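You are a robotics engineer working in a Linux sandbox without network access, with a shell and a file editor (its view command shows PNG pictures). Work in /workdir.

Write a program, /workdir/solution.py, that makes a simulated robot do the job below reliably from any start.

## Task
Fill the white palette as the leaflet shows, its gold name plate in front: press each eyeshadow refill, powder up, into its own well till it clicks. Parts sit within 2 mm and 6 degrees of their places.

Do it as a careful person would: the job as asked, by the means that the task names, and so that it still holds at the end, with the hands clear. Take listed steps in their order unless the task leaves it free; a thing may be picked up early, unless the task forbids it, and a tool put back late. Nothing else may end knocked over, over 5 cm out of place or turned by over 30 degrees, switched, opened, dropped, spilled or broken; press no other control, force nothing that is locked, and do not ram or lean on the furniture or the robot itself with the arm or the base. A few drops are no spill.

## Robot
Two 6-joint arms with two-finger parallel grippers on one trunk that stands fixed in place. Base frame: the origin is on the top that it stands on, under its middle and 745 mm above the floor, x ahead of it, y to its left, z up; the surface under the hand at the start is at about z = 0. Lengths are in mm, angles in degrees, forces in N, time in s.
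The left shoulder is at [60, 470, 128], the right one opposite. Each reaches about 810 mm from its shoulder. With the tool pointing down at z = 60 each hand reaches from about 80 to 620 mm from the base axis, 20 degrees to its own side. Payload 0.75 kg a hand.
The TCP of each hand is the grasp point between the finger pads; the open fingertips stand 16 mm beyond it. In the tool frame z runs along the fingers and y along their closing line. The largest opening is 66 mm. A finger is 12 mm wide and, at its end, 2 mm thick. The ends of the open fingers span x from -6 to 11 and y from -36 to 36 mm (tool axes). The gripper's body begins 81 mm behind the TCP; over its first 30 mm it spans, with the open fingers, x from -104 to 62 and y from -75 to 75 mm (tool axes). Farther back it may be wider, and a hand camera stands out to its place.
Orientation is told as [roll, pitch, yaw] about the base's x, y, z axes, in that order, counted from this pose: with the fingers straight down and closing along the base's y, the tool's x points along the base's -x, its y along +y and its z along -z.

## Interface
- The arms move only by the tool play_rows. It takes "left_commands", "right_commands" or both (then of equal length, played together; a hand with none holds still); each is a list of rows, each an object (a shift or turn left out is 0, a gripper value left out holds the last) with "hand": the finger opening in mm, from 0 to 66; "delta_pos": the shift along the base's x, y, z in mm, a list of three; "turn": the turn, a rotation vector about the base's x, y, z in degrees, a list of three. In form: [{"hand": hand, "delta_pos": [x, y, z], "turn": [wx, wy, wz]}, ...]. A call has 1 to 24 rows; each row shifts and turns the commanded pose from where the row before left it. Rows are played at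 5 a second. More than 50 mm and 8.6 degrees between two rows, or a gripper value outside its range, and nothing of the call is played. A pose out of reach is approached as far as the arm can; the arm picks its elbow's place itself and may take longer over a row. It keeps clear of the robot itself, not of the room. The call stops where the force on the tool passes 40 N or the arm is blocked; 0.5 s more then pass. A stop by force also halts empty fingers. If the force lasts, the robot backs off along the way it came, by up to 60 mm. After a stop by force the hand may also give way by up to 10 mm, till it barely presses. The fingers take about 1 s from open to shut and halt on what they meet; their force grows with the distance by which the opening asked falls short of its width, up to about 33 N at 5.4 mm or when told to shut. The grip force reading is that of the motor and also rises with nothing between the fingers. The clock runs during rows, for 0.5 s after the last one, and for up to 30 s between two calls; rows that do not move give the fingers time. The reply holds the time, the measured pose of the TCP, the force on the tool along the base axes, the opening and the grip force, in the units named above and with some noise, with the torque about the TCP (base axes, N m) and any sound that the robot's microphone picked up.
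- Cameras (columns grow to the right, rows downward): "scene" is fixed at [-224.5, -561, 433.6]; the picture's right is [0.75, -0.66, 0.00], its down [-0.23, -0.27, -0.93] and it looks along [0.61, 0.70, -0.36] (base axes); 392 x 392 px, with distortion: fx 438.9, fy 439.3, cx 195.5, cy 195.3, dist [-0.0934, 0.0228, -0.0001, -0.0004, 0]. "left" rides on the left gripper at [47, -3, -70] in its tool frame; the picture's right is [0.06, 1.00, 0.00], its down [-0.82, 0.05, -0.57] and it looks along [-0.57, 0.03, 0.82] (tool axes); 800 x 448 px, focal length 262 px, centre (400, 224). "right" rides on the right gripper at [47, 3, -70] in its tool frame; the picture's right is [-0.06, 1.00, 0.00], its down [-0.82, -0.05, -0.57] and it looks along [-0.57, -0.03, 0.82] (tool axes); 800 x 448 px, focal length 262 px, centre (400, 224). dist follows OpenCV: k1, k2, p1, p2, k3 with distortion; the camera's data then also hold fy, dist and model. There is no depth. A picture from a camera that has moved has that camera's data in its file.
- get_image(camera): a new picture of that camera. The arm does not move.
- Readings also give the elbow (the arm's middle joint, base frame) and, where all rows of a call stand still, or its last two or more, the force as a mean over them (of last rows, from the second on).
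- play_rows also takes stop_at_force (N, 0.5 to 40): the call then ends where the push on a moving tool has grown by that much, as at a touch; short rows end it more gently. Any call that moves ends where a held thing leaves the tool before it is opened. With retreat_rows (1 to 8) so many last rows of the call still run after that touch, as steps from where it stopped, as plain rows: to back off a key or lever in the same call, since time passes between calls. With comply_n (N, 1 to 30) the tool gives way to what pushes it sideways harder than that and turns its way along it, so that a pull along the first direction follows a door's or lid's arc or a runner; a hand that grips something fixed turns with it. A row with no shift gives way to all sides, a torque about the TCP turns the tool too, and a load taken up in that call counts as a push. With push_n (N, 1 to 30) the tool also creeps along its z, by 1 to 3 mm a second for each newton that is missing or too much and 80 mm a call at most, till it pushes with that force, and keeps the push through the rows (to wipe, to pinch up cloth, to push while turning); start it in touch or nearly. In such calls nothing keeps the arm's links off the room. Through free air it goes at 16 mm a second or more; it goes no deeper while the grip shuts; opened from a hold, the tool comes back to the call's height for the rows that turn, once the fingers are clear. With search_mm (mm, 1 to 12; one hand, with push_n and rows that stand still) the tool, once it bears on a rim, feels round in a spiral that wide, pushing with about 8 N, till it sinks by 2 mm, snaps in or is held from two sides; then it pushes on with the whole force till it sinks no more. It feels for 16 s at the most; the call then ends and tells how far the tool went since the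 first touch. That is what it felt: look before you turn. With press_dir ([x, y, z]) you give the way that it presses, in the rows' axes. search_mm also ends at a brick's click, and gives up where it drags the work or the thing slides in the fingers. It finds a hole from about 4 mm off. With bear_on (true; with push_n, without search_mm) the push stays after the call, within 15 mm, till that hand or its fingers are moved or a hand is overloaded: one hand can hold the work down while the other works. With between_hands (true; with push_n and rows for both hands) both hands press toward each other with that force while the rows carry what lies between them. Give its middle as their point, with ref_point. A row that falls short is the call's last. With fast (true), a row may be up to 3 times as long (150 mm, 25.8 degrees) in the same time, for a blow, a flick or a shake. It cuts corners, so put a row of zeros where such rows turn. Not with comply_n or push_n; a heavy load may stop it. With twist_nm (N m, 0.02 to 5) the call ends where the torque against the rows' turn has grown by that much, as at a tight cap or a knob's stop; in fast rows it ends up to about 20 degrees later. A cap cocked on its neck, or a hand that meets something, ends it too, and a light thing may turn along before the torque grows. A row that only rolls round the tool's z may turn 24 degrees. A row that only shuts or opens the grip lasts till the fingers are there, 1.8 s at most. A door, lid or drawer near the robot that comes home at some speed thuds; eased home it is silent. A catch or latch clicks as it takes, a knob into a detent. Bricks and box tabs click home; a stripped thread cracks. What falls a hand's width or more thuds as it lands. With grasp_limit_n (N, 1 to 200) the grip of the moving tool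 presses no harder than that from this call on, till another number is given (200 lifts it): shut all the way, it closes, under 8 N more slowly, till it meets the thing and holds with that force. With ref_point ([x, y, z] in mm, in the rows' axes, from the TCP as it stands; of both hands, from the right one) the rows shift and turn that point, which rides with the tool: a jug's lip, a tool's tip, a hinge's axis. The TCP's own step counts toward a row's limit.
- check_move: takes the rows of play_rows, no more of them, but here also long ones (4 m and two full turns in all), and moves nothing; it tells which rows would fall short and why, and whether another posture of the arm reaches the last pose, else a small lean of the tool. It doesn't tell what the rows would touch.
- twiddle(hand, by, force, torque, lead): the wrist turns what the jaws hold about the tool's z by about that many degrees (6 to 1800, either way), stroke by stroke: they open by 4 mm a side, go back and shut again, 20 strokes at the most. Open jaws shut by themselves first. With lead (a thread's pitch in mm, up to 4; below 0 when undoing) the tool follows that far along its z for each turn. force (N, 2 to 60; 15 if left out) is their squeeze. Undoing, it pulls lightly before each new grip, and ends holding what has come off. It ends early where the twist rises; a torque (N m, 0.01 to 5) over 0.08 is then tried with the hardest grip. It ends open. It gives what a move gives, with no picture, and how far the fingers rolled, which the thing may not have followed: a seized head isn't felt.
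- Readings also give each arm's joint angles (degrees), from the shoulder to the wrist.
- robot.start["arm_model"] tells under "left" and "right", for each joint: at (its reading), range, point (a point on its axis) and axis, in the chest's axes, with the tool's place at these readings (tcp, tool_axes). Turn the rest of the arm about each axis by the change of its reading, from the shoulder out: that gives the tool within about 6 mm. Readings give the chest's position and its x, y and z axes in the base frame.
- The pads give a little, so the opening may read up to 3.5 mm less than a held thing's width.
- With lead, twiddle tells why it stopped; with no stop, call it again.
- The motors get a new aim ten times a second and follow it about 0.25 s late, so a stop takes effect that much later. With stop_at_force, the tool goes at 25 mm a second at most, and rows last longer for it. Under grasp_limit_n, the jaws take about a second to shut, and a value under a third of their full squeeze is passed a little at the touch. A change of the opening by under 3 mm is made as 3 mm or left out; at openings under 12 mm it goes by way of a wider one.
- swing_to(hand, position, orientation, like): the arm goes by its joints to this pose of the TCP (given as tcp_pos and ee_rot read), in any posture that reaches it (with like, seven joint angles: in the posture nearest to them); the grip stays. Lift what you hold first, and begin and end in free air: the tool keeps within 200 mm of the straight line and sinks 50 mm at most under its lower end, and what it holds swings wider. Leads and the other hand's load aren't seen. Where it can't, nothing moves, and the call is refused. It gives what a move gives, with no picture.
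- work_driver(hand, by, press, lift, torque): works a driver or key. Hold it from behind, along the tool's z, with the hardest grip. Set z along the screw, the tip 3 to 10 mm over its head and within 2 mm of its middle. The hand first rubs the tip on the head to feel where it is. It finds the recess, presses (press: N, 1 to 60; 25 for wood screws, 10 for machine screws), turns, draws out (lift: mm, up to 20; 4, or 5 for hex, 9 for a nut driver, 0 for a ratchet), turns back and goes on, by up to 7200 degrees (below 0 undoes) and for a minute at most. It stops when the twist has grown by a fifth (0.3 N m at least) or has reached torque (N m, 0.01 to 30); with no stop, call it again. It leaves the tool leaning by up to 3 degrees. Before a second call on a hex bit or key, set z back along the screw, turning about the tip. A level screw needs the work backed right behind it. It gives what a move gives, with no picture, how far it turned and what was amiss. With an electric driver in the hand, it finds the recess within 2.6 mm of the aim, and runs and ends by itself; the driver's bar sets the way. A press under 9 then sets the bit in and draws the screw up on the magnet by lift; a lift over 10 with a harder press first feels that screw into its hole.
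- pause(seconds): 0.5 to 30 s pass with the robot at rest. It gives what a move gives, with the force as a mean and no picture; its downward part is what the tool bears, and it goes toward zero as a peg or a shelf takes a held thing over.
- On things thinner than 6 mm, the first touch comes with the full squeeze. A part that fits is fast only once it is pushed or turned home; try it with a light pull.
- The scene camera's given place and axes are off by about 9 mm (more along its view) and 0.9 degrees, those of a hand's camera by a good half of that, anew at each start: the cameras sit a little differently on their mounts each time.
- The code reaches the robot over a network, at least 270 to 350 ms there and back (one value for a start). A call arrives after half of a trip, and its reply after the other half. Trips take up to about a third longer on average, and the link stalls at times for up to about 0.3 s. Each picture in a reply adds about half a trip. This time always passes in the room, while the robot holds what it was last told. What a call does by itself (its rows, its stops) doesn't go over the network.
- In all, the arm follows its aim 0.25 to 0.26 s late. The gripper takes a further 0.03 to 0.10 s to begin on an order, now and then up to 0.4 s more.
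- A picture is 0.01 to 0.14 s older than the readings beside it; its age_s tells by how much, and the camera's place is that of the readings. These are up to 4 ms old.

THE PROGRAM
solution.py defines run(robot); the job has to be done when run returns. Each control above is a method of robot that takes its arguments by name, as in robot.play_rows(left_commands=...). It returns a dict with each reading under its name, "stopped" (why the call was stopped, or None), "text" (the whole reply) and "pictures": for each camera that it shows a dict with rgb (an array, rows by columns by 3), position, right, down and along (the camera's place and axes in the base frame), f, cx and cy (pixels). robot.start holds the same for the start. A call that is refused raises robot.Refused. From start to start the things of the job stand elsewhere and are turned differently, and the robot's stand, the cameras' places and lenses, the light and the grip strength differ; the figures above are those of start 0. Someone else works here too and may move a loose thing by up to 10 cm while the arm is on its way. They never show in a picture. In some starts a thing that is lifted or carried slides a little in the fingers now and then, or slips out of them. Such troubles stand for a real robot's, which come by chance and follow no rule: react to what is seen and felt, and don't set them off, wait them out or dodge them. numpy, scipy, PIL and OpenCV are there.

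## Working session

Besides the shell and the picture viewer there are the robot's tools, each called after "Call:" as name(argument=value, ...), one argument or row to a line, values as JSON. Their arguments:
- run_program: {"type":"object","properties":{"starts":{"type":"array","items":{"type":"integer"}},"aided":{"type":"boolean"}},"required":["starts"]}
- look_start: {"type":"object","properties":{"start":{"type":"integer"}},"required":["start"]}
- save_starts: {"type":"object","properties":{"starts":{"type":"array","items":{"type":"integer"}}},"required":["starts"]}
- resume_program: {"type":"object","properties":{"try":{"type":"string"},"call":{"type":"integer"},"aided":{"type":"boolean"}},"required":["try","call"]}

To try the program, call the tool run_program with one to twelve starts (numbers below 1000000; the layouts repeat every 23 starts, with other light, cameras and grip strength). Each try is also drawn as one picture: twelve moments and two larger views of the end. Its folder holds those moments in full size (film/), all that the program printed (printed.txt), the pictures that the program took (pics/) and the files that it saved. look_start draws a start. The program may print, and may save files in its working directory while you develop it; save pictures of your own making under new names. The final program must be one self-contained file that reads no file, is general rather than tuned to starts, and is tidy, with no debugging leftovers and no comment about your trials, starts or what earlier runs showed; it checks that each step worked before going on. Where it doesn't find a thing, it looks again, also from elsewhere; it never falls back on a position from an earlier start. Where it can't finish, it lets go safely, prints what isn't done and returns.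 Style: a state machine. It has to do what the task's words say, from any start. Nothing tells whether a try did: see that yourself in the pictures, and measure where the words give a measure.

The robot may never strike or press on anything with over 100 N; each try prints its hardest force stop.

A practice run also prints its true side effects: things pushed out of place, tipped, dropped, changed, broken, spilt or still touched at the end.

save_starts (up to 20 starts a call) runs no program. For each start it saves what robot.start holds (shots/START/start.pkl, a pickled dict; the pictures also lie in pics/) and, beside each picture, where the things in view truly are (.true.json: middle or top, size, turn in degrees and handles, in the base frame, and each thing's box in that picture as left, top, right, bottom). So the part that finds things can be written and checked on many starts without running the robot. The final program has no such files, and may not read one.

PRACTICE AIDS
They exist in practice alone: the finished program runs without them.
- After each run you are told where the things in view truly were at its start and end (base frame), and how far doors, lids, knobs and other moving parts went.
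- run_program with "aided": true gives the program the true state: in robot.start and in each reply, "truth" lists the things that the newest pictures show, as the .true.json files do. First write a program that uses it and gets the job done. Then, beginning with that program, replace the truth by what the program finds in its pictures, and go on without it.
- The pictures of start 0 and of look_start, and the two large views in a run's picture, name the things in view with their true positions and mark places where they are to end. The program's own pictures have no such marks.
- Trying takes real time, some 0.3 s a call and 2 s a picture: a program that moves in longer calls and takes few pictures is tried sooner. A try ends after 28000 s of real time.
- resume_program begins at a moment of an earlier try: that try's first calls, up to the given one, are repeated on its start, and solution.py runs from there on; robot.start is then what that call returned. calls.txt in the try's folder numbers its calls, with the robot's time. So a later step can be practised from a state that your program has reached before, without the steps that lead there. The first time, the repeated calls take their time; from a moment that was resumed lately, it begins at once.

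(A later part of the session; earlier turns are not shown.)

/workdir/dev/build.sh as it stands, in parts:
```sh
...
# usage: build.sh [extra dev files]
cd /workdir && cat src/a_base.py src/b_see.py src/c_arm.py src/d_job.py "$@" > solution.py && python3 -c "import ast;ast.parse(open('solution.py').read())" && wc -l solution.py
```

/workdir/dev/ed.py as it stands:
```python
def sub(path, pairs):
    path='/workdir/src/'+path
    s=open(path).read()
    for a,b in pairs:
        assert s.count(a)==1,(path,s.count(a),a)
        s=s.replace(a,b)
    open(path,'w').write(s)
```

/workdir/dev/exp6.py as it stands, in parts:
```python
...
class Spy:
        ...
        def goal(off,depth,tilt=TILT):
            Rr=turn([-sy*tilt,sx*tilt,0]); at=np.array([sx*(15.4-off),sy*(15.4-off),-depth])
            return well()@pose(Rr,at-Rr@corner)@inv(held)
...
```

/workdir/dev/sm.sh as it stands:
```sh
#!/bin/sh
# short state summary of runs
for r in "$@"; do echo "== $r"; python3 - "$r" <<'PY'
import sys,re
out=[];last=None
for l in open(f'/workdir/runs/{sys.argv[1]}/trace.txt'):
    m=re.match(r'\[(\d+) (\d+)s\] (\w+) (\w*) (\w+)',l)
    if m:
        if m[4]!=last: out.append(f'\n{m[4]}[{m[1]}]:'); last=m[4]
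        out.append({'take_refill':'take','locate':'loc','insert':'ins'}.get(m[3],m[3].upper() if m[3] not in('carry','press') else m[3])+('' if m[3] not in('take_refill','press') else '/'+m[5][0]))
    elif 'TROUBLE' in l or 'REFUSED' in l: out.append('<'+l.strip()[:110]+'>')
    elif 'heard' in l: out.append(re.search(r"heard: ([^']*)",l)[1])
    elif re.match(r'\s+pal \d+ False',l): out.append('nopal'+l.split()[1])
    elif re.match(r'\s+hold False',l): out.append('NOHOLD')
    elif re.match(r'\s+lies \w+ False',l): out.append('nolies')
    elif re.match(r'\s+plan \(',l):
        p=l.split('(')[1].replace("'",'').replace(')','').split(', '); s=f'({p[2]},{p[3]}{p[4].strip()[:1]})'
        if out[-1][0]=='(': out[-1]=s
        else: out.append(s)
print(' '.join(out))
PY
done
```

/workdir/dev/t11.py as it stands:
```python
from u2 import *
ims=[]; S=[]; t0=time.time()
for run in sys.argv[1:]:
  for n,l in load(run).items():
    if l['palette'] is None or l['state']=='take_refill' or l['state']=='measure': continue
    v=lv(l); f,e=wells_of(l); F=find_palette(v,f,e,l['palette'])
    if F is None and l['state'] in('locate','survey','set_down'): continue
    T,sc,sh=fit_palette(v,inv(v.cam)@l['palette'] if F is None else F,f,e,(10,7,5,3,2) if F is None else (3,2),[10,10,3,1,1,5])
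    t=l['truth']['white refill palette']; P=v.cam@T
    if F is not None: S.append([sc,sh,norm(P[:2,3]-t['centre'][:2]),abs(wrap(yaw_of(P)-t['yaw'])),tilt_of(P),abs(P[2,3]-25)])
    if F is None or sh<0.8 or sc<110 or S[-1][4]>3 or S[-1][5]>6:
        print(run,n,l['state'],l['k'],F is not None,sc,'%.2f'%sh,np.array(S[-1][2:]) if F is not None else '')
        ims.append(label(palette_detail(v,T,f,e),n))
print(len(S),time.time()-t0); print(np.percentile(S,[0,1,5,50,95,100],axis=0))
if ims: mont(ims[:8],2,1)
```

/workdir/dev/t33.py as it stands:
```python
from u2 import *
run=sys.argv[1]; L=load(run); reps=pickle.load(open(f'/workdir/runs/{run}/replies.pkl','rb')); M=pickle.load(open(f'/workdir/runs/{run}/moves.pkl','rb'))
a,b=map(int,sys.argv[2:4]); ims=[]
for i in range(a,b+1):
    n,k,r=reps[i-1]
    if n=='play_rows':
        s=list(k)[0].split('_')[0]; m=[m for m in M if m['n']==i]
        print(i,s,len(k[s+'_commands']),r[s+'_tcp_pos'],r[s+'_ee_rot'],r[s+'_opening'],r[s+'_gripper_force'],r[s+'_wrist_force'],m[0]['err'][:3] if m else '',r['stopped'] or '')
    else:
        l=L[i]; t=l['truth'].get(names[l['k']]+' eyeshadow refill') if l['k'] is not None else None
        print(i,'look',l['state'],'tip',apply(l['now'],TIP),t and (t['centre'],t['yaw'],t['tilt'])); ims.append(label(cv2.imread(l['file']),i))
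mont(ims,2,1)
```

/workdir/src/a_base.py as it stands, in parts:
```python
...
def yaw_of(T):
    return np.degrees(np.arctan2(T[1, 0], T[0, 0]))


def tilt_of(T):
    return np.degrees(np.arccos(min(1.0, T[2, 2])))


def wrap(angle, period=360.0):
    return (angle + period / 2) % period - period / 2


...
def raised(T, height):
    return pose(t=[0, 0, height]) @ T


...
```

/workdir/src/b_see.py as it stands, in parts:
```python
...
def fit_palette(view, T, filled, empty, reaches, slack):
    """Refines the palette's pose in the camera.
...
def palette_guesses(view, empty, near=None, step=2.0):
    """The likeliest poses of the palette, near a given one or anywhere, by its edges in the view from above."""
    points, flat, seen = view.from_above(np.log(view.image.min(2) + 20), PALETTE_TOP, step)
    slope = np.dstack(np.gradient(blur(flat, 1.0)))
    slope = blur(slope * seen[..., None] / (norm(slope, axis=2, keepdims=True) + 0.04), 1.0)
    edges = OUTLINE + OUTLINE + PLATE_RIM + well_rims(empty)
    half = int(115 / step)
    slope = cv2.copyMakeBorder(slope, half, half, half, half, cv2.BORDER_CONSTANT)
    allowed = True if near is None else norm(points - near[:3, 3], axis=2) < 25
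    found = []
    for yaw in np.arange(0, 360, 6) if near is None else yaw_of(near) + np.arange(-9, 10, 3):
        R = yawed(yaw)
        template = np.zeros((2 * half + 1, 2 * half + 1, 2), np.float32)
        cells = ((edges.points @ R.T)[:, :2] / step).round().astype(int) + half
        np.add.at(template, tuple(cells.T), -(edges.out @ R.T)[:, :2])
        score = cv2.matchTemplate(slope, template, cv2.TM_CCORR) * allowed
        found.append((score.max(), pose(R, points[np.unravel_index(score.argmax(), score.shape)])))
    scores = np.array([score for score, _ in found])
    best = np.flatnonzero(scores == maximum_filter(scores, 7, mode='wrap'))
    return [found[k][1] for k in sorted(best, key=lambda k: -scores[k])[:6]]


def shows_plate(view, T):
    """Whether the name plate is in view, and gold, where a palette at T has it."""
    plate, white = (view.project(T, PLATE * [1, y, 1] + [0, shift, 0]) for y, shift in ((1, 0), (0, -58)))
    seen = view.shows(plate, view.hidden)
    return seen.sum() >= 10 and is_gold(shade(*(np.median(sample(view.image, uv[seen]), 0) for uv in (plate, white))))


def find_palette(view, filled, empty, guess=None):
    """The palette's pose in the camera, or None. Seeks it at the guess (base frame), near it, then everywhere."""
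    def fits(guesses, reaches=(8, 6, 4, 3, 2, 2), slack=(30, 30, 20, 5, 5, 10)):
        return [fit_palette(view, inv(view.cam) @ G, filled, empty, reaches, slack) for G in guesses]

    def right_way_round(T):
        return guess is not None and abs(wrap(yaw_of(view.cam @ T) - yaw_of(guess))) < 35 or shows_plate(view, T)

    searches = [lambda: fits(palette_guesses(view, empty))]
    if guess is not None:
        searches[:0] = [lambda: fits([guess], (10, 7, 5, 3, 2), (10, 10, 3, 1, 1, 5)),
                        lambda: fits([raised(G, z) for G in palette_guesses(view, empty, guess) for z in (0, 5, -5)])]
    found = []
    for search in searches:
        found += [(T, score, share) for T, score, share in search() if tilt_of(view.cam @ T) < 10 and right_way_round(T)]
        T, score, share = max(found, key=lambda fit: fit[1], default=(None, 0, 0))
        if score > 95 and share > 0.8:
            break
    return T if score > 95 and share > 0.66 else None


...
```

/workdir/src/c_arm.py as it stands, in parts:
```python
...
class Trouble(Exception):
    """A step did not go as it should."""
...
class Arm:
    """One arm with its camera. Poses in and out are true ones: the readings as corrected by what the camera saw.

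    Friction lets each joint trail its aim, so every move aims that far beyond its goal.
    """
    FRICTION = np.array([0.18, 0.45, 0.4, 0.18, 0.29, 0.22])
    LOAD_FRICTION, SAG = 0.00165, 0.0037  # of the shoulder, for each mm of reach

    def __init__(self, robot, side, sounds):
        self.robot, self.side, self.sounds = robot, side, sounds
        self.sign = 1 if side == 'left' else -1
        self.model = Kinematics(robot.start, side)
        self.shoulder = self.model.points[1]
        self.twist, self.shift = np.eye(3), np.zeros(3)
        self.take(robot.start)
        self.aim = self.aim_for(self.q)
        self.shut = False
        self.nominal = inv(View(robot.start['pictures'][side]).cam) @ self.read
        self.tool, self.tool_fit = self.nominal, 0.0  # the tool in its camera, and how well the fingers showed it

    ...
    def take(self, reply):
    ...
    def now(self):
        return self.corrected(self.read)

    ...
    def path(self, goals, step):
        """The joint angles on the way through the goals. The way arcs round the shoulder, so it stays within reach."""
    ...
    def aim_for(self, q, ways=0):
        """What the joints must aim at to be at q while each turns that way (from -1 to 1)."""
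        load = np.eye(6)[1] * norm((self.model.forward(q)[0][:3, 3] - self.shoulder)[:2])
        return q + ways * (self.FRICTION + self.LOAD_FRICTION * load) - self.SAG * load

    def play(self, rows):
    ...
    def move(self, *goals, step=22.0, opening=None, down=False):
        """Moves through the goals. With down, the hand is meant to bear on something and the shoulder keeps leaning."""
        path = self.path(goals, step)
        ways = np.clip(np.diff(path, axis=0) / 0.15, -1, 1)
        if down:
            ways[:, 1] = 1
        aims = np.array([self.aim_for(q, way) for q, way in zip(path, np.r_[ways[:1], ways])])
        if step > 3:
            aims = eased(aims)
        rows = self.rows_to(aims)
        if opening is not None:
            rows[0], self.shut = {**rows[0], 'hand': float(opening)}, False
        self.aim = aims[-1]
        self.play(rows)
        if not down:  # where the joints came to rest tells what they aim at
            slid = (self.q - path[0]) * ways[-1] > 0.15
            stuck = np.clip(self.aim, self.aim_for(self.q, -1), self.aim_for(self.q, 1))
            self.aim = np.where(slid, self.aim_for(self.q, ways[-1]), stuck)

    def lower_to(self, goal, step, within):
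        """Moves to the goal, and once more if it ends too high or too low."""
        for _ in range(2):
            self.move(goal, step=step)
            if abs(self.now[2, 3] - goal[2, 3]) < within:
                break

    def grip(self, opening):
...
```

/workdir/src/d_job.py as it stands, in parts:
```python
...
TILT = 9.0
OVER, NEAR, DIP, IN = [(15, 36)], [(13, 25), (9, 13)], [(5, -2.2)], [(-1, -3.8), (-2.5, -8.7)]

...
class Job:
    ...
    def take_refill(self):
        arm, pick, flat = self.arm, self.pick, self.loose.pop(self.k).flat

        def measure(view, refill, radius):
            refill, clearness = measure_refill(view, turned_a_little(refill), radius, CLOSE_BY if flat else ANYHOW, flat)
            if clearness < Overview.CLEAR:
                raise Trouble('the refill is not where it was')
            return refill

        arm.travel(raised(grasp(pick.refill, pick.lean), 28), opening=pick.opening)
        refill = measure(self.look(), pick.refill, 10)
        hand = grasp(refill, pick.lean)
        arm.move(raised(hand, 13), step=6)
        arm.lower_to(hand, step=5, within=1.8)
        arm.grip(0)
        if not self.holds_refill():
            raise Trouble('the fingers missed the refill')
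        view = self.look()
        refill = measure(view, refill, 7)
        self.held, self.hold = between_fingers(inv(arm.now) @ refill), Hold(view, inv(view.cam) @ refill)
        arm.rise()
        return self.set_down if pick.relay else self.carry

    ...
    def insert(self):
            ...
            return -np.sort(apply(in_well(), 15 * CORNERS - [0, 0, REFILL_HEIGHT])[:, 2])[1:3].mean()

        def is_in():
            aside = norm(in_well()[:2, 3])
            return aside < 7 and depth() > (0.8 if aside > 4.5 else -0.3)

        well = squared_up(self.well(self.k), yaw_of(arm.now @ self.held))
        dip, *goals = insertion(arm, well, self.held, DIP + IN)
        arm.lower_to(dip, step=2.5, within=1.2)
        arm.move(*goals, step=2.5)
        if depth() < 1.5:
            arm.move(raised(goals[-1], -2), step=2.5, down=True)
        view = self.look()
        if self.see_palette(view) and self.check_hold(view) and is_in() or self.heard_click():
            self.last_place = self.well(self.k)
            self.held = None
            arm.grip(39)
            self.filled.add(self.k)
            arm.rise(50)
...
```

```bash
cd /workdir/dev; cat > /tmp/e4.py <<'EOF'
from ed import sub
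sub('c_arm.py', [
("""    FRICTION = np.array([0.18, 0.45, 0.4, 0.18, 0.29, 0.22])
    LOAD_FRICTION, SAG = 0.00165, 0.0037  # of the shoulder, for each mm of reach
""", """    LOAD_FRICTION, SAG = 0.0022, 0.0031  # of the shoulder, for each mm of reach
"""),
("""        self.take(robot.start)
        self.aim = self.aim_for(self.q)
""", """        self.friction = np.array([0.18, 0.2, 0.42, 0.18, 0.24, 0.22])
        self.take(robot.start)
        self.reset_aim()
"""),
("""        return q + ways * (self.FRICTION + self.LOAD_FRICTION * load) - self.SAG * load
""", """        return q + ways * (self.friction + self.LOAD_FRICTION * load) - self.SAG * load

    def reset_aim(self):
        self.aim, self.moves = self.aim_for(self.q), 0

    def learn(self, start, ways):
        \"\"\"Where the joints came to rest tells what they aim at and how much friction they have.\"\"\"
        slid = (self.q - start) * ways > 0.15
        stuck = np.clip(self.aim, self.aim_for(self.q, -1), self.aim_for(self.q, 1))
        surprise = np.where(slid, self.aim_for(self.q, ways), stuck) - self.aim
        self.moves += 1
        self.aim = self.aim + surprise * max(0.3, 1 / self.moves)
        self.friction -= 0.05 * slid * ways * np.clip(surprise, -0.6, 0.6)
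"""),
("""                self.aim = self.aim_for(self.q)
                raise Trouble(f'a move was refused""", """                self.reset_aim()
                raise Trouble(f'a move was refused"""),
("""                self.aim = self.aim_for(self.q)
                raise Trouble(f"the {self.side} arm stopped""", """                self.reset_aim()
                raise Trouble(f"the {self.side} arm stopped"""),
("""        if not down:  # where the joints came to rest tells what they aim at
            slid = (self.q - path[0]) * ways[-1] > 0.15
            stuck = np.clip(self.aim, self.aim_for(self.q, -1), self.aim_for(self.q, 1))
            self.aim = np.where(slid, self.aim_for(self.q, ways[-1]), stuck)
""", """        if not down:
            self.learn(path[0], ways[-1])
"""),
("""    def lower_to(self, goal, step, within):
        \"\"\"Moves to the goal, and once more if it ends too high or too low.\"\"\"
        for _ in range(2):
            self.move(goal, step=step)
            if abs(self.now[2, 3] - goal[2, 3]) < within:
                break
""", """    def lower_to(self, goal, step, above, below):
        \"\"\"Comes down to the goal, and again if it ends more than that above or below it.\"\"\"
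        self.move(goal, step=step)
        for _ in range(2):
            height = self.now[2, 3] - goal[2, 3]
            if height < -below:
                self.move(raised(goal, 10), step=step)
            if not -below <= height <= above:
                self.move(goal, step=step)
"""),
])
sub('d_job.py', [
("arm.lower_to(hand, step=5, within=1.8)", "arm.lower_to(hand, step=5, above=1.8, below=2.2)"),
("""        arm.lower_to(dip, step=2.5, within=1.2)
        arm.move(*goals, step=2.5)
""", """        arm.lower_to(dip, step=2.5, above=1.5, below=np.inf)
        arm.move(*goals, step=2.5, down=True)
"""),
("[(5, -2.2)], [(-1, -3.8), (-2.5, -8.7)]", "[(5.5, -2.5)], [(2.5, -4.5), (-0.5, -6), (-2, -9.2)]"),
])
sub('b_see.py', [
("""    searches = [lambda: fits(palette_guesses(view, empty))]
    if guess is not None:
        searches[:0] = [lambda: fits([guess], (10, 7, 5, 3, 2), (10, 10, 3, 1, 1, 5)),
                        lambda: fits([raised(G, z) for G in palette_guesses(view, empty, guess) for z in (0, 5, -5)])]
    found = []
    for search in searches:
        found += [(T, score, share) for T, score, share in search() if tilt_of(view.cam @ T) < 10 and right_way_round(T)]
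        T, score, share = max(found, key=lambda fit: fit[1], default=(None, 0, 0))
        if score > 95 and share > 0.8:
            break
    return T if score > 95 and share > 0.66 else None
""", """    found = []
    if guess is not None:
        found = [fit_palette(view, inv(view.cam) @ guess, filled, empty, (10, 7, 5, 3, 2), (10, 10, 3, 1, 1, 5))]
        T, score, share = found[0]
        if score > 70 and share > 0.8 and tilt_of(view.cam @ T) < 10:
            return T
    for near in [None] if guess is None else [guess, None]:
        for G, z in itertools.product(palette_guesses(view, empty, near), [0] if near is None else [0, 5, -5]):
            found.append(fit_palette(view, inv(view.cam) @ raised(G, z), filled, empty, (8, 6, 4, 3, 2, 2), (30, 30, 20, 5, 5, 10)))
        T, score, share = max((fit for fit in found if plausible(fit[0])), key=lambda fit: fit[1], default=(None, 0, 0))
        if score > 95 and share > 0.8:
            break
    return T if score > 95 and share > 0.66 else None
"""),
("""    def fits(guesses, reaches=(8, 6, 4, 3, 2, 2), slack=(30, 30, 20, 5, 5, 10)):
        return [fit_palette(view, inv(view.cam) @ G, filled, empty, reaches, slack) for G in guesses]

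    def right_way_round(T):
        return guess is not None and abs(wrap(yaw_of(view.cam @ T) - yaw_of(guess))) < 35 or shows_plate(view, T)
""", """    def plausible(T):
        turned_as_before = guess is not None and abs(wrap(yaw_of(view.cam @ T) - yaw_of(guess))) < 35
        return tilt_of(view.cam @ T) < 10 and (turned_as_before or shows_plate(view, T))
"""),
])
EOF
PYTHONPATH=. python3 /tmp/e4.py; python3 t11.py 022_start4 022_start13 022_start19 > /tmp/a & python3 t11.py 022_start18 022_start1 022_start7 >/tmp/b; wait; cat /tmp/a /tmp/b; ./build.sh dev/spy.py
```

```text
022_start4 189 carry 6 False 93 0.58 
022_start4 199 insert 6 True 79 0.89 [2.72 1.81 0.24 0.08]
022_start4 202 carry 6 True 143 0.79 [2.77 1.48 0.06 0.09]
022_start4 240 locate 7 True 97 0.84 [6.69 1.78 0.5  1.09]
022_start13 3 survey None True 370 1.00 [5.86 3.12 3.7  1.84]
022_start13 5 locate 0 True 153 0.67 [11.76  3.99  0.36  1.84]
022_start13 65 locate 2 True 361 0.86 [18.79  4.02  2.02  9.41]
022_start13 111 press 2 True 183 0.78 [2.52 3.14 0.06 2.51]
022_start13 116 locate 3 True 100 0.92 [13.77  3.93  1.16  4.68]
022_start13 166 locate 5 True 107 0.96 [18.47  2.69  1.05  0.27]
022_start13 241 locate 8 True 243 0.74 [18.19  3.01  0.16  1.39]
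022_start19 132 locate 4 True 99 0.93 [6.66 2.65 0.76 0.73]
022_start19 224 locate 8 True 105 0.94 [8.23 2.12 0.65 1.46]
158 75.68879985809326
[[ 79.     0.67   0.9    0.9    0.01   0.  ]
 [ 98.14   0.76   1.04   0.95   0.01   0.01]
 [127.35   0.85   1.69   1.19   0.03   0.02]
 [226.5    0.95   4.51   1.93   0.24   0.43]
 [375.15   1.    13.26   4.     1.21   2.87]
 [494.     1.    18.79   4.23   3.7    9.41]]
022_start18 119 locate 4 True 97 0.95 [8.6  2.26 1.43 1.06]
022_start1 203 press 6 True 164 0.79 [4.26 1.05 0.09 0.21]
022_start7 128 locate 4 True 101 0.85 [5.37 1.14 0.59 1.01]
145 50.88849496841431
[[ 97.     0.79   0.63   0.02   0.01   0.  ]
 [107.16   0.81   0.82   0.07   0.02   0.  ]
 [162.4    0.85   1.78   0.38   0.05   0.02]
 [242.     0.96   4.08   1.26   0.18   0.36]
 [416.8    1.     8.47   2.87   1.     2.47]
 [511.     1.    14.59   3.68   1.62   4.72]]
1437 solution.py
```

Call:
run_program(
  starts=[36,40,34,58,46,39],
  aided=true,
)

```text
start 36: the program ran to its end; ended at 485 s after 226 calls; force stops 0; side effects: none; picture: runs/023_start36/film.png
truly, at the start (base frame, mm): white refill palette middle [297.0, -90.0, 17.0], turned -90.0 degrees; cream eyeshadow refill middle [365.0, -315.0, 16.0], turned -90.0 degrees; pink eyeshadow refill middle [245.0, 65.0, 16.0], turned -90.0 degrees; gold eyeshadow refill middle [237.0, -263.0, 16.0], turned 15.0 degrees; orange eyeshadow refill middle [365.0, 135.0, 16.0], turned -90.0 degrees; red eyeshadow refill middle [365.0, 65.0, 16.0], turned -90.0 degrees; purple eyeshadow refill middle [245.0, -315.0, 16.0], turned -90.0 degrees; teal eyeshadow refill middle [246.0, 147.0, 16.0], turned 102.0 degrees; brown eyeshadow refill middle [375.0, -271.0, 16.0], turned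 82.0 degrees; black eyeshadow refill middle [305.0, 100.0, 16.0], turned -90.0 degrees; grey work board middle [325.0, -90.0, 5.0], turned -90.0 degrees; palette leaflet middle [592.0, -90.0, 133.0], turned -90.0 degrees
truly, at the end (base frame, mm): white refill palette middle [317.0, -79.0, 17.0], turned -89.0 degrees; cream eyeshadow refill middle [370.0, -32.0, 25.0], turned -90.0 degrees; pink eyeshadow refill middle [371.0, -78.0, 25.0], turned -90.0 degrees; gold eyeshadow refill middle [372.0, -124.0, 25.0], turned 91.0 degrees; orange eyeshadow refill middle [324.0, -32.0, 25.0], turned -89.0 degrees; red eyeshadow refill middle [325.0, -78.0, 25.0], turned -90.0 degrees; purple eyeshadow refill middle [326.0, -124.0, 25.0], turned 0.0 degrees; teal eyeshadow refill middle [278.0, -33.0, 25.0], turned 92.0 degrees; brown eyeshadow refill middle [279.0, -79.0, 25.0], turned -178.0 degrees; black eyeshadow refill middle [280.0, -125.0, 25.0], turned -89.0 degrees; grey work board middle [325.0, -90.0, 5.0], turned -90.0 degrees
All refills have clicked into their wells.
calls 226 t 484 cpu 58

start 40: the program ran to its end; ended at 519 s after 233 calls; force stops 0; side effects: none; picture: runs/023_start40/film.png
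truly, at the start (base frame, mm): white refill palette middle [297.0, 10.0, 17.0], turned -90.0 degrees; cream eyeshadow refill middle [365.0, -215.0, 16.0], turned -90.0 degrees; pink eyeshadow refill middle [245.0, 165.0, 16.0], turned -90.0 degrees; gold eyeshadow refill middle [257.0, -164.0, 16.0], turned 41.0 degrees; orange eyeshadow refill middle [365.0, 235.0, 16.0], turned -90.0 degrees; red eyeshadow refill middle [365.0, 165.0, 16.0], turned -90.0 degrees; purple eyeshadow refill middle [245.0, -215.0, 16.0], turned -90.0 degrees; teal eyeshadow refill middle [252.0, 251.0, 16.0], turned 156.0 degrees; brown eyeshadow refill middle [351.0, -162.0, 16.0], turned 97.0 degrees; black eyeshadow refill middle [305.0, 200.0, 16.0], turned -90.0 degrees; grey work board middle [325.0, 10.0, 5.0], turned -90.0 degrees; palette leaflet middle [592.0, 10.0, 133.0], turned -90.0 degrees
truly, at the end (base frame, mm): white refill palette middle [312.0, 10.0, 17.0], turned -90.0 degrees; cream eyeshadow refill middle [365.0, 56.0, 25.0], turned 0.0 degrees; pink eyeshadow refill middle [366.0, 10.0, 25.0], turned -89.0 degrees; gold eyeshadow refill middle [366.0, -36.0, 25.0], turned 90.0 degrees; orange eyeshadow refill middle [319.0, 56.0, 25.0], turned 180.0 degrees; red eyeshadow refill middle [320.0, 10.0, 25.0], turned -89.0 degrees; purple eyeshadow refill middle [320.0, -36.0, 25.0], turned -89.0 degrees; teal eyeshadow refill middle [273.0, 55.0, 25.0], turned 91.0 degrees; brown eyeshadow refill middle [274.0, 9.0, 25.0], turned -180.0 degrees; black eyeshadow refill middle [274.0, -37.0, 25.0], turned -88.0 degrees
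take_refill: the refill is not where it was
All refills have clicked into their wells.
calls 233 t 519 cpu 57

start 34: the program ran to its end; ended at 543 s after 246 calls; force stops 0; side effects: none; picture: runs/023_start34/film.png
truly, at the start (base frame, mm): white refill palette middle [297.0, 60.0, 17.0], turned -90.0 degrees; cream eyeshadow refill middle [365.0, -165.0, 16.0], turned -90.0 degrees; pink eyeshadow refill middle [245.0, 215.0, 16.0], turned -90.0 degrees; gold eyeshadow refill middle [245.0, -95.0, 16.0], turned -90.0 degrees; orange eyeshadow refill middle [365.0, 285.0, 16.0], turned -90.0 degrees; red eyeshadow refill middle [370.0, 221.0, 16.0], turned -171.0 degrees; purple eyeshadow refill middle [245.0, -165.0, 16.0], turned -90.0 degrees; teal eyeshadow refill middle [245.0, 285.0, 16.0], turned -90.0 degrees; brown eyeshadow refill middle [358.0, -113.0, 16.0], turned 38.0 degrees; black eyeshadow refill middle [306.0, 238.0, 16.0], turned 139.0 degrees; grey work board middle [325.0, 60.0, 5.0], turned -90.0 degrees; palette leaflet middle [592.0, 60.0, 133.0], turned -90.0 degrees
truly, at the end (base frame, mm): white refill palette middle [311.0, 50.0, 17.0], turned -92.0 degrees; cream eyeshadow refill middle [367.0, 93.0, 25.0], turned -93.0 degrees; pink eyeshadow refill middle [365.0, 47.0, 25.0], turned -92.0 degrees; gold eyeshadow refill middle [363.0, 1.0, 25.0], turned -91.0 degrees; orange eyeshadow refill middle [321.0, 95.0, 25.0], turned 179.0 degrees; red eyeshadow refill middle [319.0, 49.0, 25.0], turned 178.0 degrees; purple eyeshadow refill middle [318.0, 3.0, 25.0], turned -92.0 degrees; teal eyeshadow refill middle [275.0, 97.0, 25.0], turned 179.0 degrees; brown eyeshadow refill middle [273.0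, 51.0, 25.0], turned 88.0 degrees; black eyeshadow refill middle [272.0, 5.0, 25.0], turned 88.0 degrees; grey work board middle [325.0, 60.0, 5.0], turned -90.0 degrees
All refills have clicked into their wells.
calls 246 t 542 cpu 56

start 58: the program ran to its end; ended at 556 s after 252 calls; force stops 0; side effects: none; picture: runs/023_start58/film.png
truly, at the start (base frame, mm): white refill palette middle [277.0, -56.0, 17.0], turned -2.0 degrees; cream eyeshadow refill middle [365.0, -265.0, 16.0], turned -90.0 degrees; pink eyeshadow refill middle [226.0, 105.0, 16.0], turned -173.0 degrees; gold eyeshadow refill middle [245.0, -195.0, 16.0], turned -90.0 degrees; orange eyeshadow refill middle [365.0, 185.0, 16.0], turned -90.0 degrees; red eyeshadow refill middle [365.0, 115.0, 16.0], turned -90.0 degrees; purple eyeshadow refill middle [245.0, -265.0, 16.0], turned -90.0 degrees; teal eyeshadow refill middle [245.0, 185.0, 16.0], turned -90.0 degrees; brown eyeshadow refill middle [346.0, -204.0, 16.0], turned -79.0 degrees; black eyeshadow refill middle [305.0, 150.0, 16.0], turned -90.0 degrees; grey work board middle [325.0, -40.0, 5.0], turned -90.0 degrees; palette leaflet middle [592.0, -40.0, 133.0], turned -90.0 degrees
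truly, at the end (base frame, mm): white refill palette middle [290.0, -56.0, 17.0], turned -88.0 degrees; cream eyeshadow refill middle [343.0, -9.0, 25.0], turned 2.0 degrees; pink eyeshadow refill middle [344.0, -55.0, 25.0], turned -179.0 degrees; gold eyeshadow refill middle [345.0, -101.0, 25.0], turned -88.0 degrees; orange eyeshadow refill middle [297.0, -10.0, 25.0], turned -178.0 degrees; red eyeshadow refill middle [298.0, -56.0, 25.0], turned -88.0 degrees; purple eyeshadow refill middle [299.0, -102.0, 25.0], turned -89.0 degrees; teal eyeshadow refill middle [251.0, -11.0, 25.0], turned -88.0 degrees; brown eyeshadow refill middle [252.0, -57.0, 25.0], turned 1.0 degrees; black eyeshadow refill middle [253.0, -103.0, 25.0], turned -89.0 degrees; grey work board middle [325.0, -40.0, 5.0], turned -90.0 degrees
take_refill: the refill is not where it was
All refills have clicked into their wells.
calls 252 t 556 cpu 60

start 46: the program ran to its end; ended at 527 s after 240 calls; force stops 0; side effects: none; picture: runs/023_start46/film.png
truly, at the start (base frame, mm): white refill palette middle [279.0, 9.0, 17.0], turned -105.0 degrees; cream eyeshadow refill middle [365.0, -215.0, 16.0], turned -90.0 degrees; pink eyeshadow refill middle [245.0, 165.0, 16.0], turned -90.0 degrees; gold eyeshadow refill middle [245.0, -145.0, 16.0], turned -90.0 degrees; orange eyeshadow refill middle [365.0, 235.0, 16.0], turned -90.0 degrees; red eyeshadow refill middle [348.0, 176.0, 16.0], turned -179.0 degrees; purple eyeshadow refill middle [245.0, -215.0, 16.0], turned -90.0 degrees; teal eyeshadow refill middle [248.0, 246.0, 16.0], turned 117.0 degrees; brown eyeshadow refill middle [365.0, -145.0, 16.0], turned -90.0 degrees; black eyeshadow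 refill middle [305.0, 200.0, 16.0], turned -90.0 degrees; grey work board middle [325.0, 10.0, 5.0], turned -90.0 degrees; palette leaflet middle [592.0, 10.0, 133.0], turned -90.0 degrees
truly, at the end (base frame, mm): white refill palette middle [292.0, 5.0, 17.0], turned -86.0 degrees; cream eyeshadow refill middle [343.0, 54.0, 25.0], turned 4.0 degrees; pink eyeshadow refill middle [346.0, 8.0, 25.0], turned -86.0 degrees; gold eyeshadow refill middle [349.0, -38.0, 25.0], turned -86.0 degrees; orange eyeshadow refill middle [297.0, 51.0, 25.0], turned -176.0 degrees; red eyeshadow refill middle [300.0, 5.0, 25.0], turned 95.0 degrees; purple eyeshadow refill middle [303.0, -41.0, 25.0], turned -86.0 degrees; teal eyeshadow refill middle [251.0, 48.0, 25.0], turned 95.0 degrees; brown eyeshadow refill middle [254.0, 2.0, 25.0], turned -87.0 degrees; black eyeshadow refill middle [257.0, -44.0, 25.0], turned -85.0 degrees
All refills have clicked into their wells.
calls 240 t 527 cpu 52

start 39: the program ran to its end; ended at 709 s after 328 calls; force stops 0; side effects: none; picture: runs/023_start39/film.png
truly, at the start (base frame, mm): white refill palette middle [297.0, 110.0, 17.0], turned -90.0 degrees; cream eyeshadow refill middle [365.0, -115.0, 16.0], turned -90.0 degrees; pink eyeshadow refill middle [245.0, 265.0, 16.0], turned -90.0 degrees; gold eyeshadow refill middle [264.0, -38.0, 16.0], turned 11.0 degrees; orange eyeshadow refill middle [382.0, 319.0, 16.0], turned -91.0 degrees; red eyeshadow refill middle [367.0, 250.0, 16.0], turned -131.0 degrees; purple eyeshadow refill middle [245.0, -115.0, 16.0], turned -90.0 degrees; teal eyeshadow refill middle [245.0, 335.0, 16.0], turned -90.0 degrees; brown eyeshadow refill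 middle [365.0, -45.0, 16.0], turned -90.0 degrees; black eyeshadow refill middle [305.0, 300.0, 16.0], turned -90.0 degrees; grey work board middle [325.0, 110.0, 5.0], turned -90.0 degrees; palette leaflet middle [592.0, 110.0, 133.0], turned -90.0 degrees
truly, at the end (base frame, mm): white refill palette middle [322.0, 81.0, 17.0], turned -91.0 degrees; cream eyeshadow refill middle [376.0, 126.0, 25.0], turned -1.0 degrees; pink eyeshadow refill middle [376.0, 80.0, 25.0], turned -90.0 degrees; gold eyeshadow refill middle [375.0, 34.0, 25.0], turned -1.0 degrees; orange eyeshadow refill middle [330.0, 127.0, 25.0], turned -180.0 degrees; red eyeshadow refill middle [330.0, 81.0, 25.0], turned -180.0 degrees; purple eyeshadow refill middle [329.0, 35.0, 26.0], turned 180.0 degrees; teal eyeshadow refill middle [284.0, 127.0, 25.0], turned -180.0 degrees; brown eyeshadow refill middle [284.0, 81.0, 25.0], turned -90.0 degrees; black eyeshadow refill middle [283.0, 35.0, 25.0], turned -179.0 degrees; grey work board middle [325.0, 109.0, 5.0], turned -90.0 degrees
Not done: well 4, its refill did not click in after many tries.
calls 328 t 709 cpu 98
```

```bash
cd /workdir; dev/sm.sh 023_start36 023_start40 023_start34 023_start58 023_start46 023_start39 2>&1 | grep -v '^[a-z]*\[[0-9]*\]: loc ([0-9,]*) \(nopal[0-9]* ([0-9,]*) \)\?take/. carry ins press/. snap $' | cut -c1-700; (cd dev; for r in 39 40 36; do python3 replay.py ../runs/023_start$r >/dev/null 2>&1; done &  for r in 58 34 46; do python3 replay.py ../runs/023_start$r >/dev/null 2>&1; done; wait)
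```

```text
== 023_start36

[0]: BEGIN nopal0 SURVEY 
[222]: INSPECT FINISH
== 023_start40

[0]: BEGIN nopal0 nopal0 SURVEY 
gold[9]: loc (12,44) take/r <TROUBLE the refill is not where it was> RECOVER SURVEY loc (12,44) take/r carry ins press/r snap 
[230]: INSPECT FINISH
== 023_start34

[0]: BEGIN nopal0 nopal0 SURVEY 
cream[57]: loc (0,44r) nopal60 (0,44r) take/r SET_DOWN loc (0,44) nopal76 (0,44) take/l carry ins press/l snap 
teal[215]: loc (0,44) loc (0,44) nopal220 (0,44) take/l carry ins press/l snap 
[241]: INSPECT nolies FINISH
== 023_start58

[0]: BEGIN SURVEY TURN_PALETTE 
teal[205]: loc (0,44) nolies (0,44r) take/l <TROUBLE the refill is not where it was> RECOVER SURVEY nolies loc (0,44r) nolies SURVEY nolies loc (0,44r) nolies SURVEY nolies loc (0,44) take/l carry ins press/l snap 
[246]: INSPECT nolies FINISH
== 023_start46

[0]: BEGIN nopal0 nopal0 SURVEY TURN_PALETTE 
[237]: INSPECT FINISH
== 023_start39

[0]: BEGIN nopal0 SURVEY 
cream[53]: loc (0,44r) take/r SET_DOWN loc (0,44) take/l carry ins press/l snap 
purple[93]: loc (24,44) nopal96 (24,44) take/l carry ins press/l press/l press/l SURVEY loc (0,44r) nolies (0,44r) take/l SET_DOWN nopal140 loc (0,44) nopal146 (0,44) take/l carry ins press/l SURVEY loc (0,44r) take/l SET_DOWN nopal179 loc (0,44) nopal185 (0,44) take/l carry ins press/l SURVEY 
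[323]: INSPECT nolies FINISH
```

```bash
cd /workdir; T() { sed 's/np.float64//g; s/array//g' runs/$1/trace.txt | awk "/^\[$2 /,/^\[$3 /" | cut -c1-200; }; T 023_start39 93 146 | sed 's/stock.*\(.purple[^)]*)\).*true/stock \1 true/; s/stock {.*true/stock true/'; cd dev; python3 t33.py 023_start39 113 131
```

```text
[93 209s] locate purple left
     plan ('left', -91, 24, 44, '')
     pal 96 False true ([304.0, 102.0, 17.0], -92.0)
     stock 'purple': (246, -117) true ([245.0, -115.0, 16.0], -90.0, 0)
     plan ('left', -92, 24, 44, '')
[96 216s] take_refill purple left
[103 231s] carry purple left
     pal 105 (([305., 101.]), (-94.5), ([-0.4,  1.5]), (0.8)) true ([304.0, 102.0, 17.0], -92.0)
     hold True [-1.7 -0.  -3.2  0.  -0.4  0. ] at [-15.  -14.7  55.4] [-9.9  8.9 -0.1] z [37.8 42.4 43. ] 28.8
     pal 107 (([304.9, 101.5]), (-94.4), ([-0.6,  1.4]), (0.8)) true ([304.0, 102.0, 17.0], -92.0)
     hold True [-1.7 -0.  -3.2  0.  -0.4  0. ] at [-5.1 -5.5 31. ] [-9.   8.5  0. ] z [13.8 18.2 18.5] 28.8
[107 238s] insert purple left
     pal 111 (([308.3,  98.5]), (-95.2), ([-0.7,  1.5]), (0.9)) true ([307.0, 99.0, 17.0], -93.0)
     hold True [-1.7 -0.  -3.2  0.  -0.4  0. ] at [ 1.8  0.6 11.9] [-9.4  8.8  1.1] z [-5.5 -0.9 -0.7] 28.8
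[113 250s] press purple left
     pal 115 (([313.1,  96. ]), (-94.3), ([-0.7,  1.1]), (0.0)) true ([311.0, 97.0, 17.0], -92.0)
     lies purple True ([314.0, 52.0, 28.0], -92.0, 17)
[118 261s] press purple left
     pal 120 (([313.3,  95.7]), (-94.3), ([-0.7,  1.1]), (-0.2)) true ([311.0, 97.0, 17.0], -92.0)
     lies purple True ([315.0, 51.0, 28.0], -92.0, 16)
[123 270s] press purple left
     pal 125 (([313.4,  95.7]), (-94.2), ([-0.8,  1.1]), (-0.1)) true ([312.0, 97.0, 17.0], -92.0)
     lies purple True ([315.0, 51.0, 28.0], -92.0, 16)
[125 272s] survey purple left
     pal 128 (([313.6,  96.8]), (-94.3), ([-0.5,  0.9]), (0.4)) true ([312.0, 97.0, 17.0], -92.0)
     lies purple True ([315.0, 51.0, 28.0], -92.0, 16)
     stock 'purple': (317, 50, 35) true ([315.0, 51.0, 28.0], -92.0, 16)
[128 279s] locate purple left
     plan ('left', -4, 0, 44, 'relay')
     pal 130 (([313.1,  96.3]), (-94.0), ([-0.1,  0.6]), (0.9)) true ([312.0, 97.0, 17.0], -92.0)
     lies purple False ([315.0, 51.0, 28.0], -92.0, 16)
     stock 'purple': (316, 50, 37) true ([315.0, 51.0, 28.0], -92.0, 16)
     plan ('left', -3, 0, 44, 'relay')
[130 286s] take_refill purple left
[137 300s] set_down purple left
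     pal 140 False true ([312.0, 98.0, 17.0], -92.0)
     stock true ([244.0, -17.0, 52.0], 178.0, 3)
     hold True [ 0.2  0.  -2.6  0.   1.4  0. ] at [ 72.4 -68.3  35.2] [-0.5  0.3  0.2] z [22.  22.1 22.2] 29.2
[144 320s] locate purple left
     plan ('left', -94, 0, 44, '')
     pal 146 False true ([312.0, 98.0, 17.0], -92.0)
     stock 'purple': (245, -19) true ([244.0, -18.0, 16.0], 178.0, 0)
     plan ('left', -94, 0, 44, '')
[146 322s] take_refill purple left
113 left 6 [313.2, 51.6, 64.8] [-8.3, -13.7, -91.4] 38.9 0.1 [-2.0, 2.3, -7.8] [-0.2   0.5  -0.33] 
114 left 9 [311.3, 49.2, 63.2] [1.1, 0.9, -94.8] 24.8 0.0 [-8.1, 13.7, -1.2] [-0.57  0.41 -0.86] 
115 look press tip [311.49  52.41  48.14] ([314.0, 52.0, 28.0], -92.0, 17)
116 left 7 [317.8, 46.0, 54.4] [1.3, 0.5, -94.3] 24.8 0.1 [-8.4, 11.5, 1.8] [ 0.34 -0.36  2.41] 
117 left 8 [318.4, 45.7, 53.5] [1.7, -0.2, -94.3] 25.6 2.4 [2.9, -2.8, 25.8] [ 0.94 -0.66 15.51] 
118 left 6 [318.0, 45.6, 75.5] [1.5, -0.2, -94.3] 24.8 0.1 [-1.4, 3.2, -7.7] [-0.4  -0.1  -0.54] 
119 left 4 [318.3, 46.7, 63.9] [1.1, 0.7, -94.2] 24.8 0.0 [-0.8, 1.1, 3.1] [ 0.84  0.34 -1.09] 
120 look press tip [318.56  49.88  47.91] ([315.0, 51.0, 28.0], -92.0, 16)
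121 left 6 [318.2, 46.5, 53.9] [1.2, 0.6, -94.3] 24.8 0.4 [1.0, -2.0, 9.4] [0.54 0.49 1.7 ] 
122 left 9 [319.3, 45.8, 53.3] [1.8, -0.2, -94.4] 25.6 3.0 [-1.4, 2.4, 28.5] [ 1.64 -0.21 18.1 ] 
123 left 6 [318.9, 45.9, 75.3] [1.6, -0.3, -94.3] 24.8 0.0 [-0.7, 2.7, -7.2] [-0.4   0.1  -0.95] 
124 left 4 [317.7, 45.9, 64.7] [1.0, 0.9, -94.2] 24.8 0.1 [-8.0, 13.2, -1.0] [ 0.04 -0.11 -0.5 ] 
125 look press tip [317.92  49.13  48.51] ([315.0, 51.0, 28.0], -92.0, 16)
126 left 5 [317.2, 46.2, 75.9] [1.1, 0.9, -94.2] 24.8 0.1 [-1.5, 2.7, -8.4] [-0.5   0.3  -0.18] 
127 left 10 [319.9, 47.0, 117.1] [1.5, 0.0, -58.4] 65.9 0.1 [-2.0, 3.0, -7.9] [0.33 0.53 1.01] 
128 look survey tip [318.26  49.73 101.01] ([315.0, 51.0, 28.0], -92.0, 16)
129 left 17 [323.4, 50.4, 118.5] [-0.9, 15.7, -3.9] 43.9 0.1 [11.5, -16.2, 1.0] [0.39 0.16 0.13] 
130 look locate tip [315.76  50.54 104.48] ([315.0, 51.0, 28.0], -92.0, 16)
131 left 5 [323.4, 49.5, 72.6] [0.9, 17.3, -2.8] 43.9 0.0 [4.1, -4.7, 5.8] [ 0.79 -0.14 -0.23] 
```

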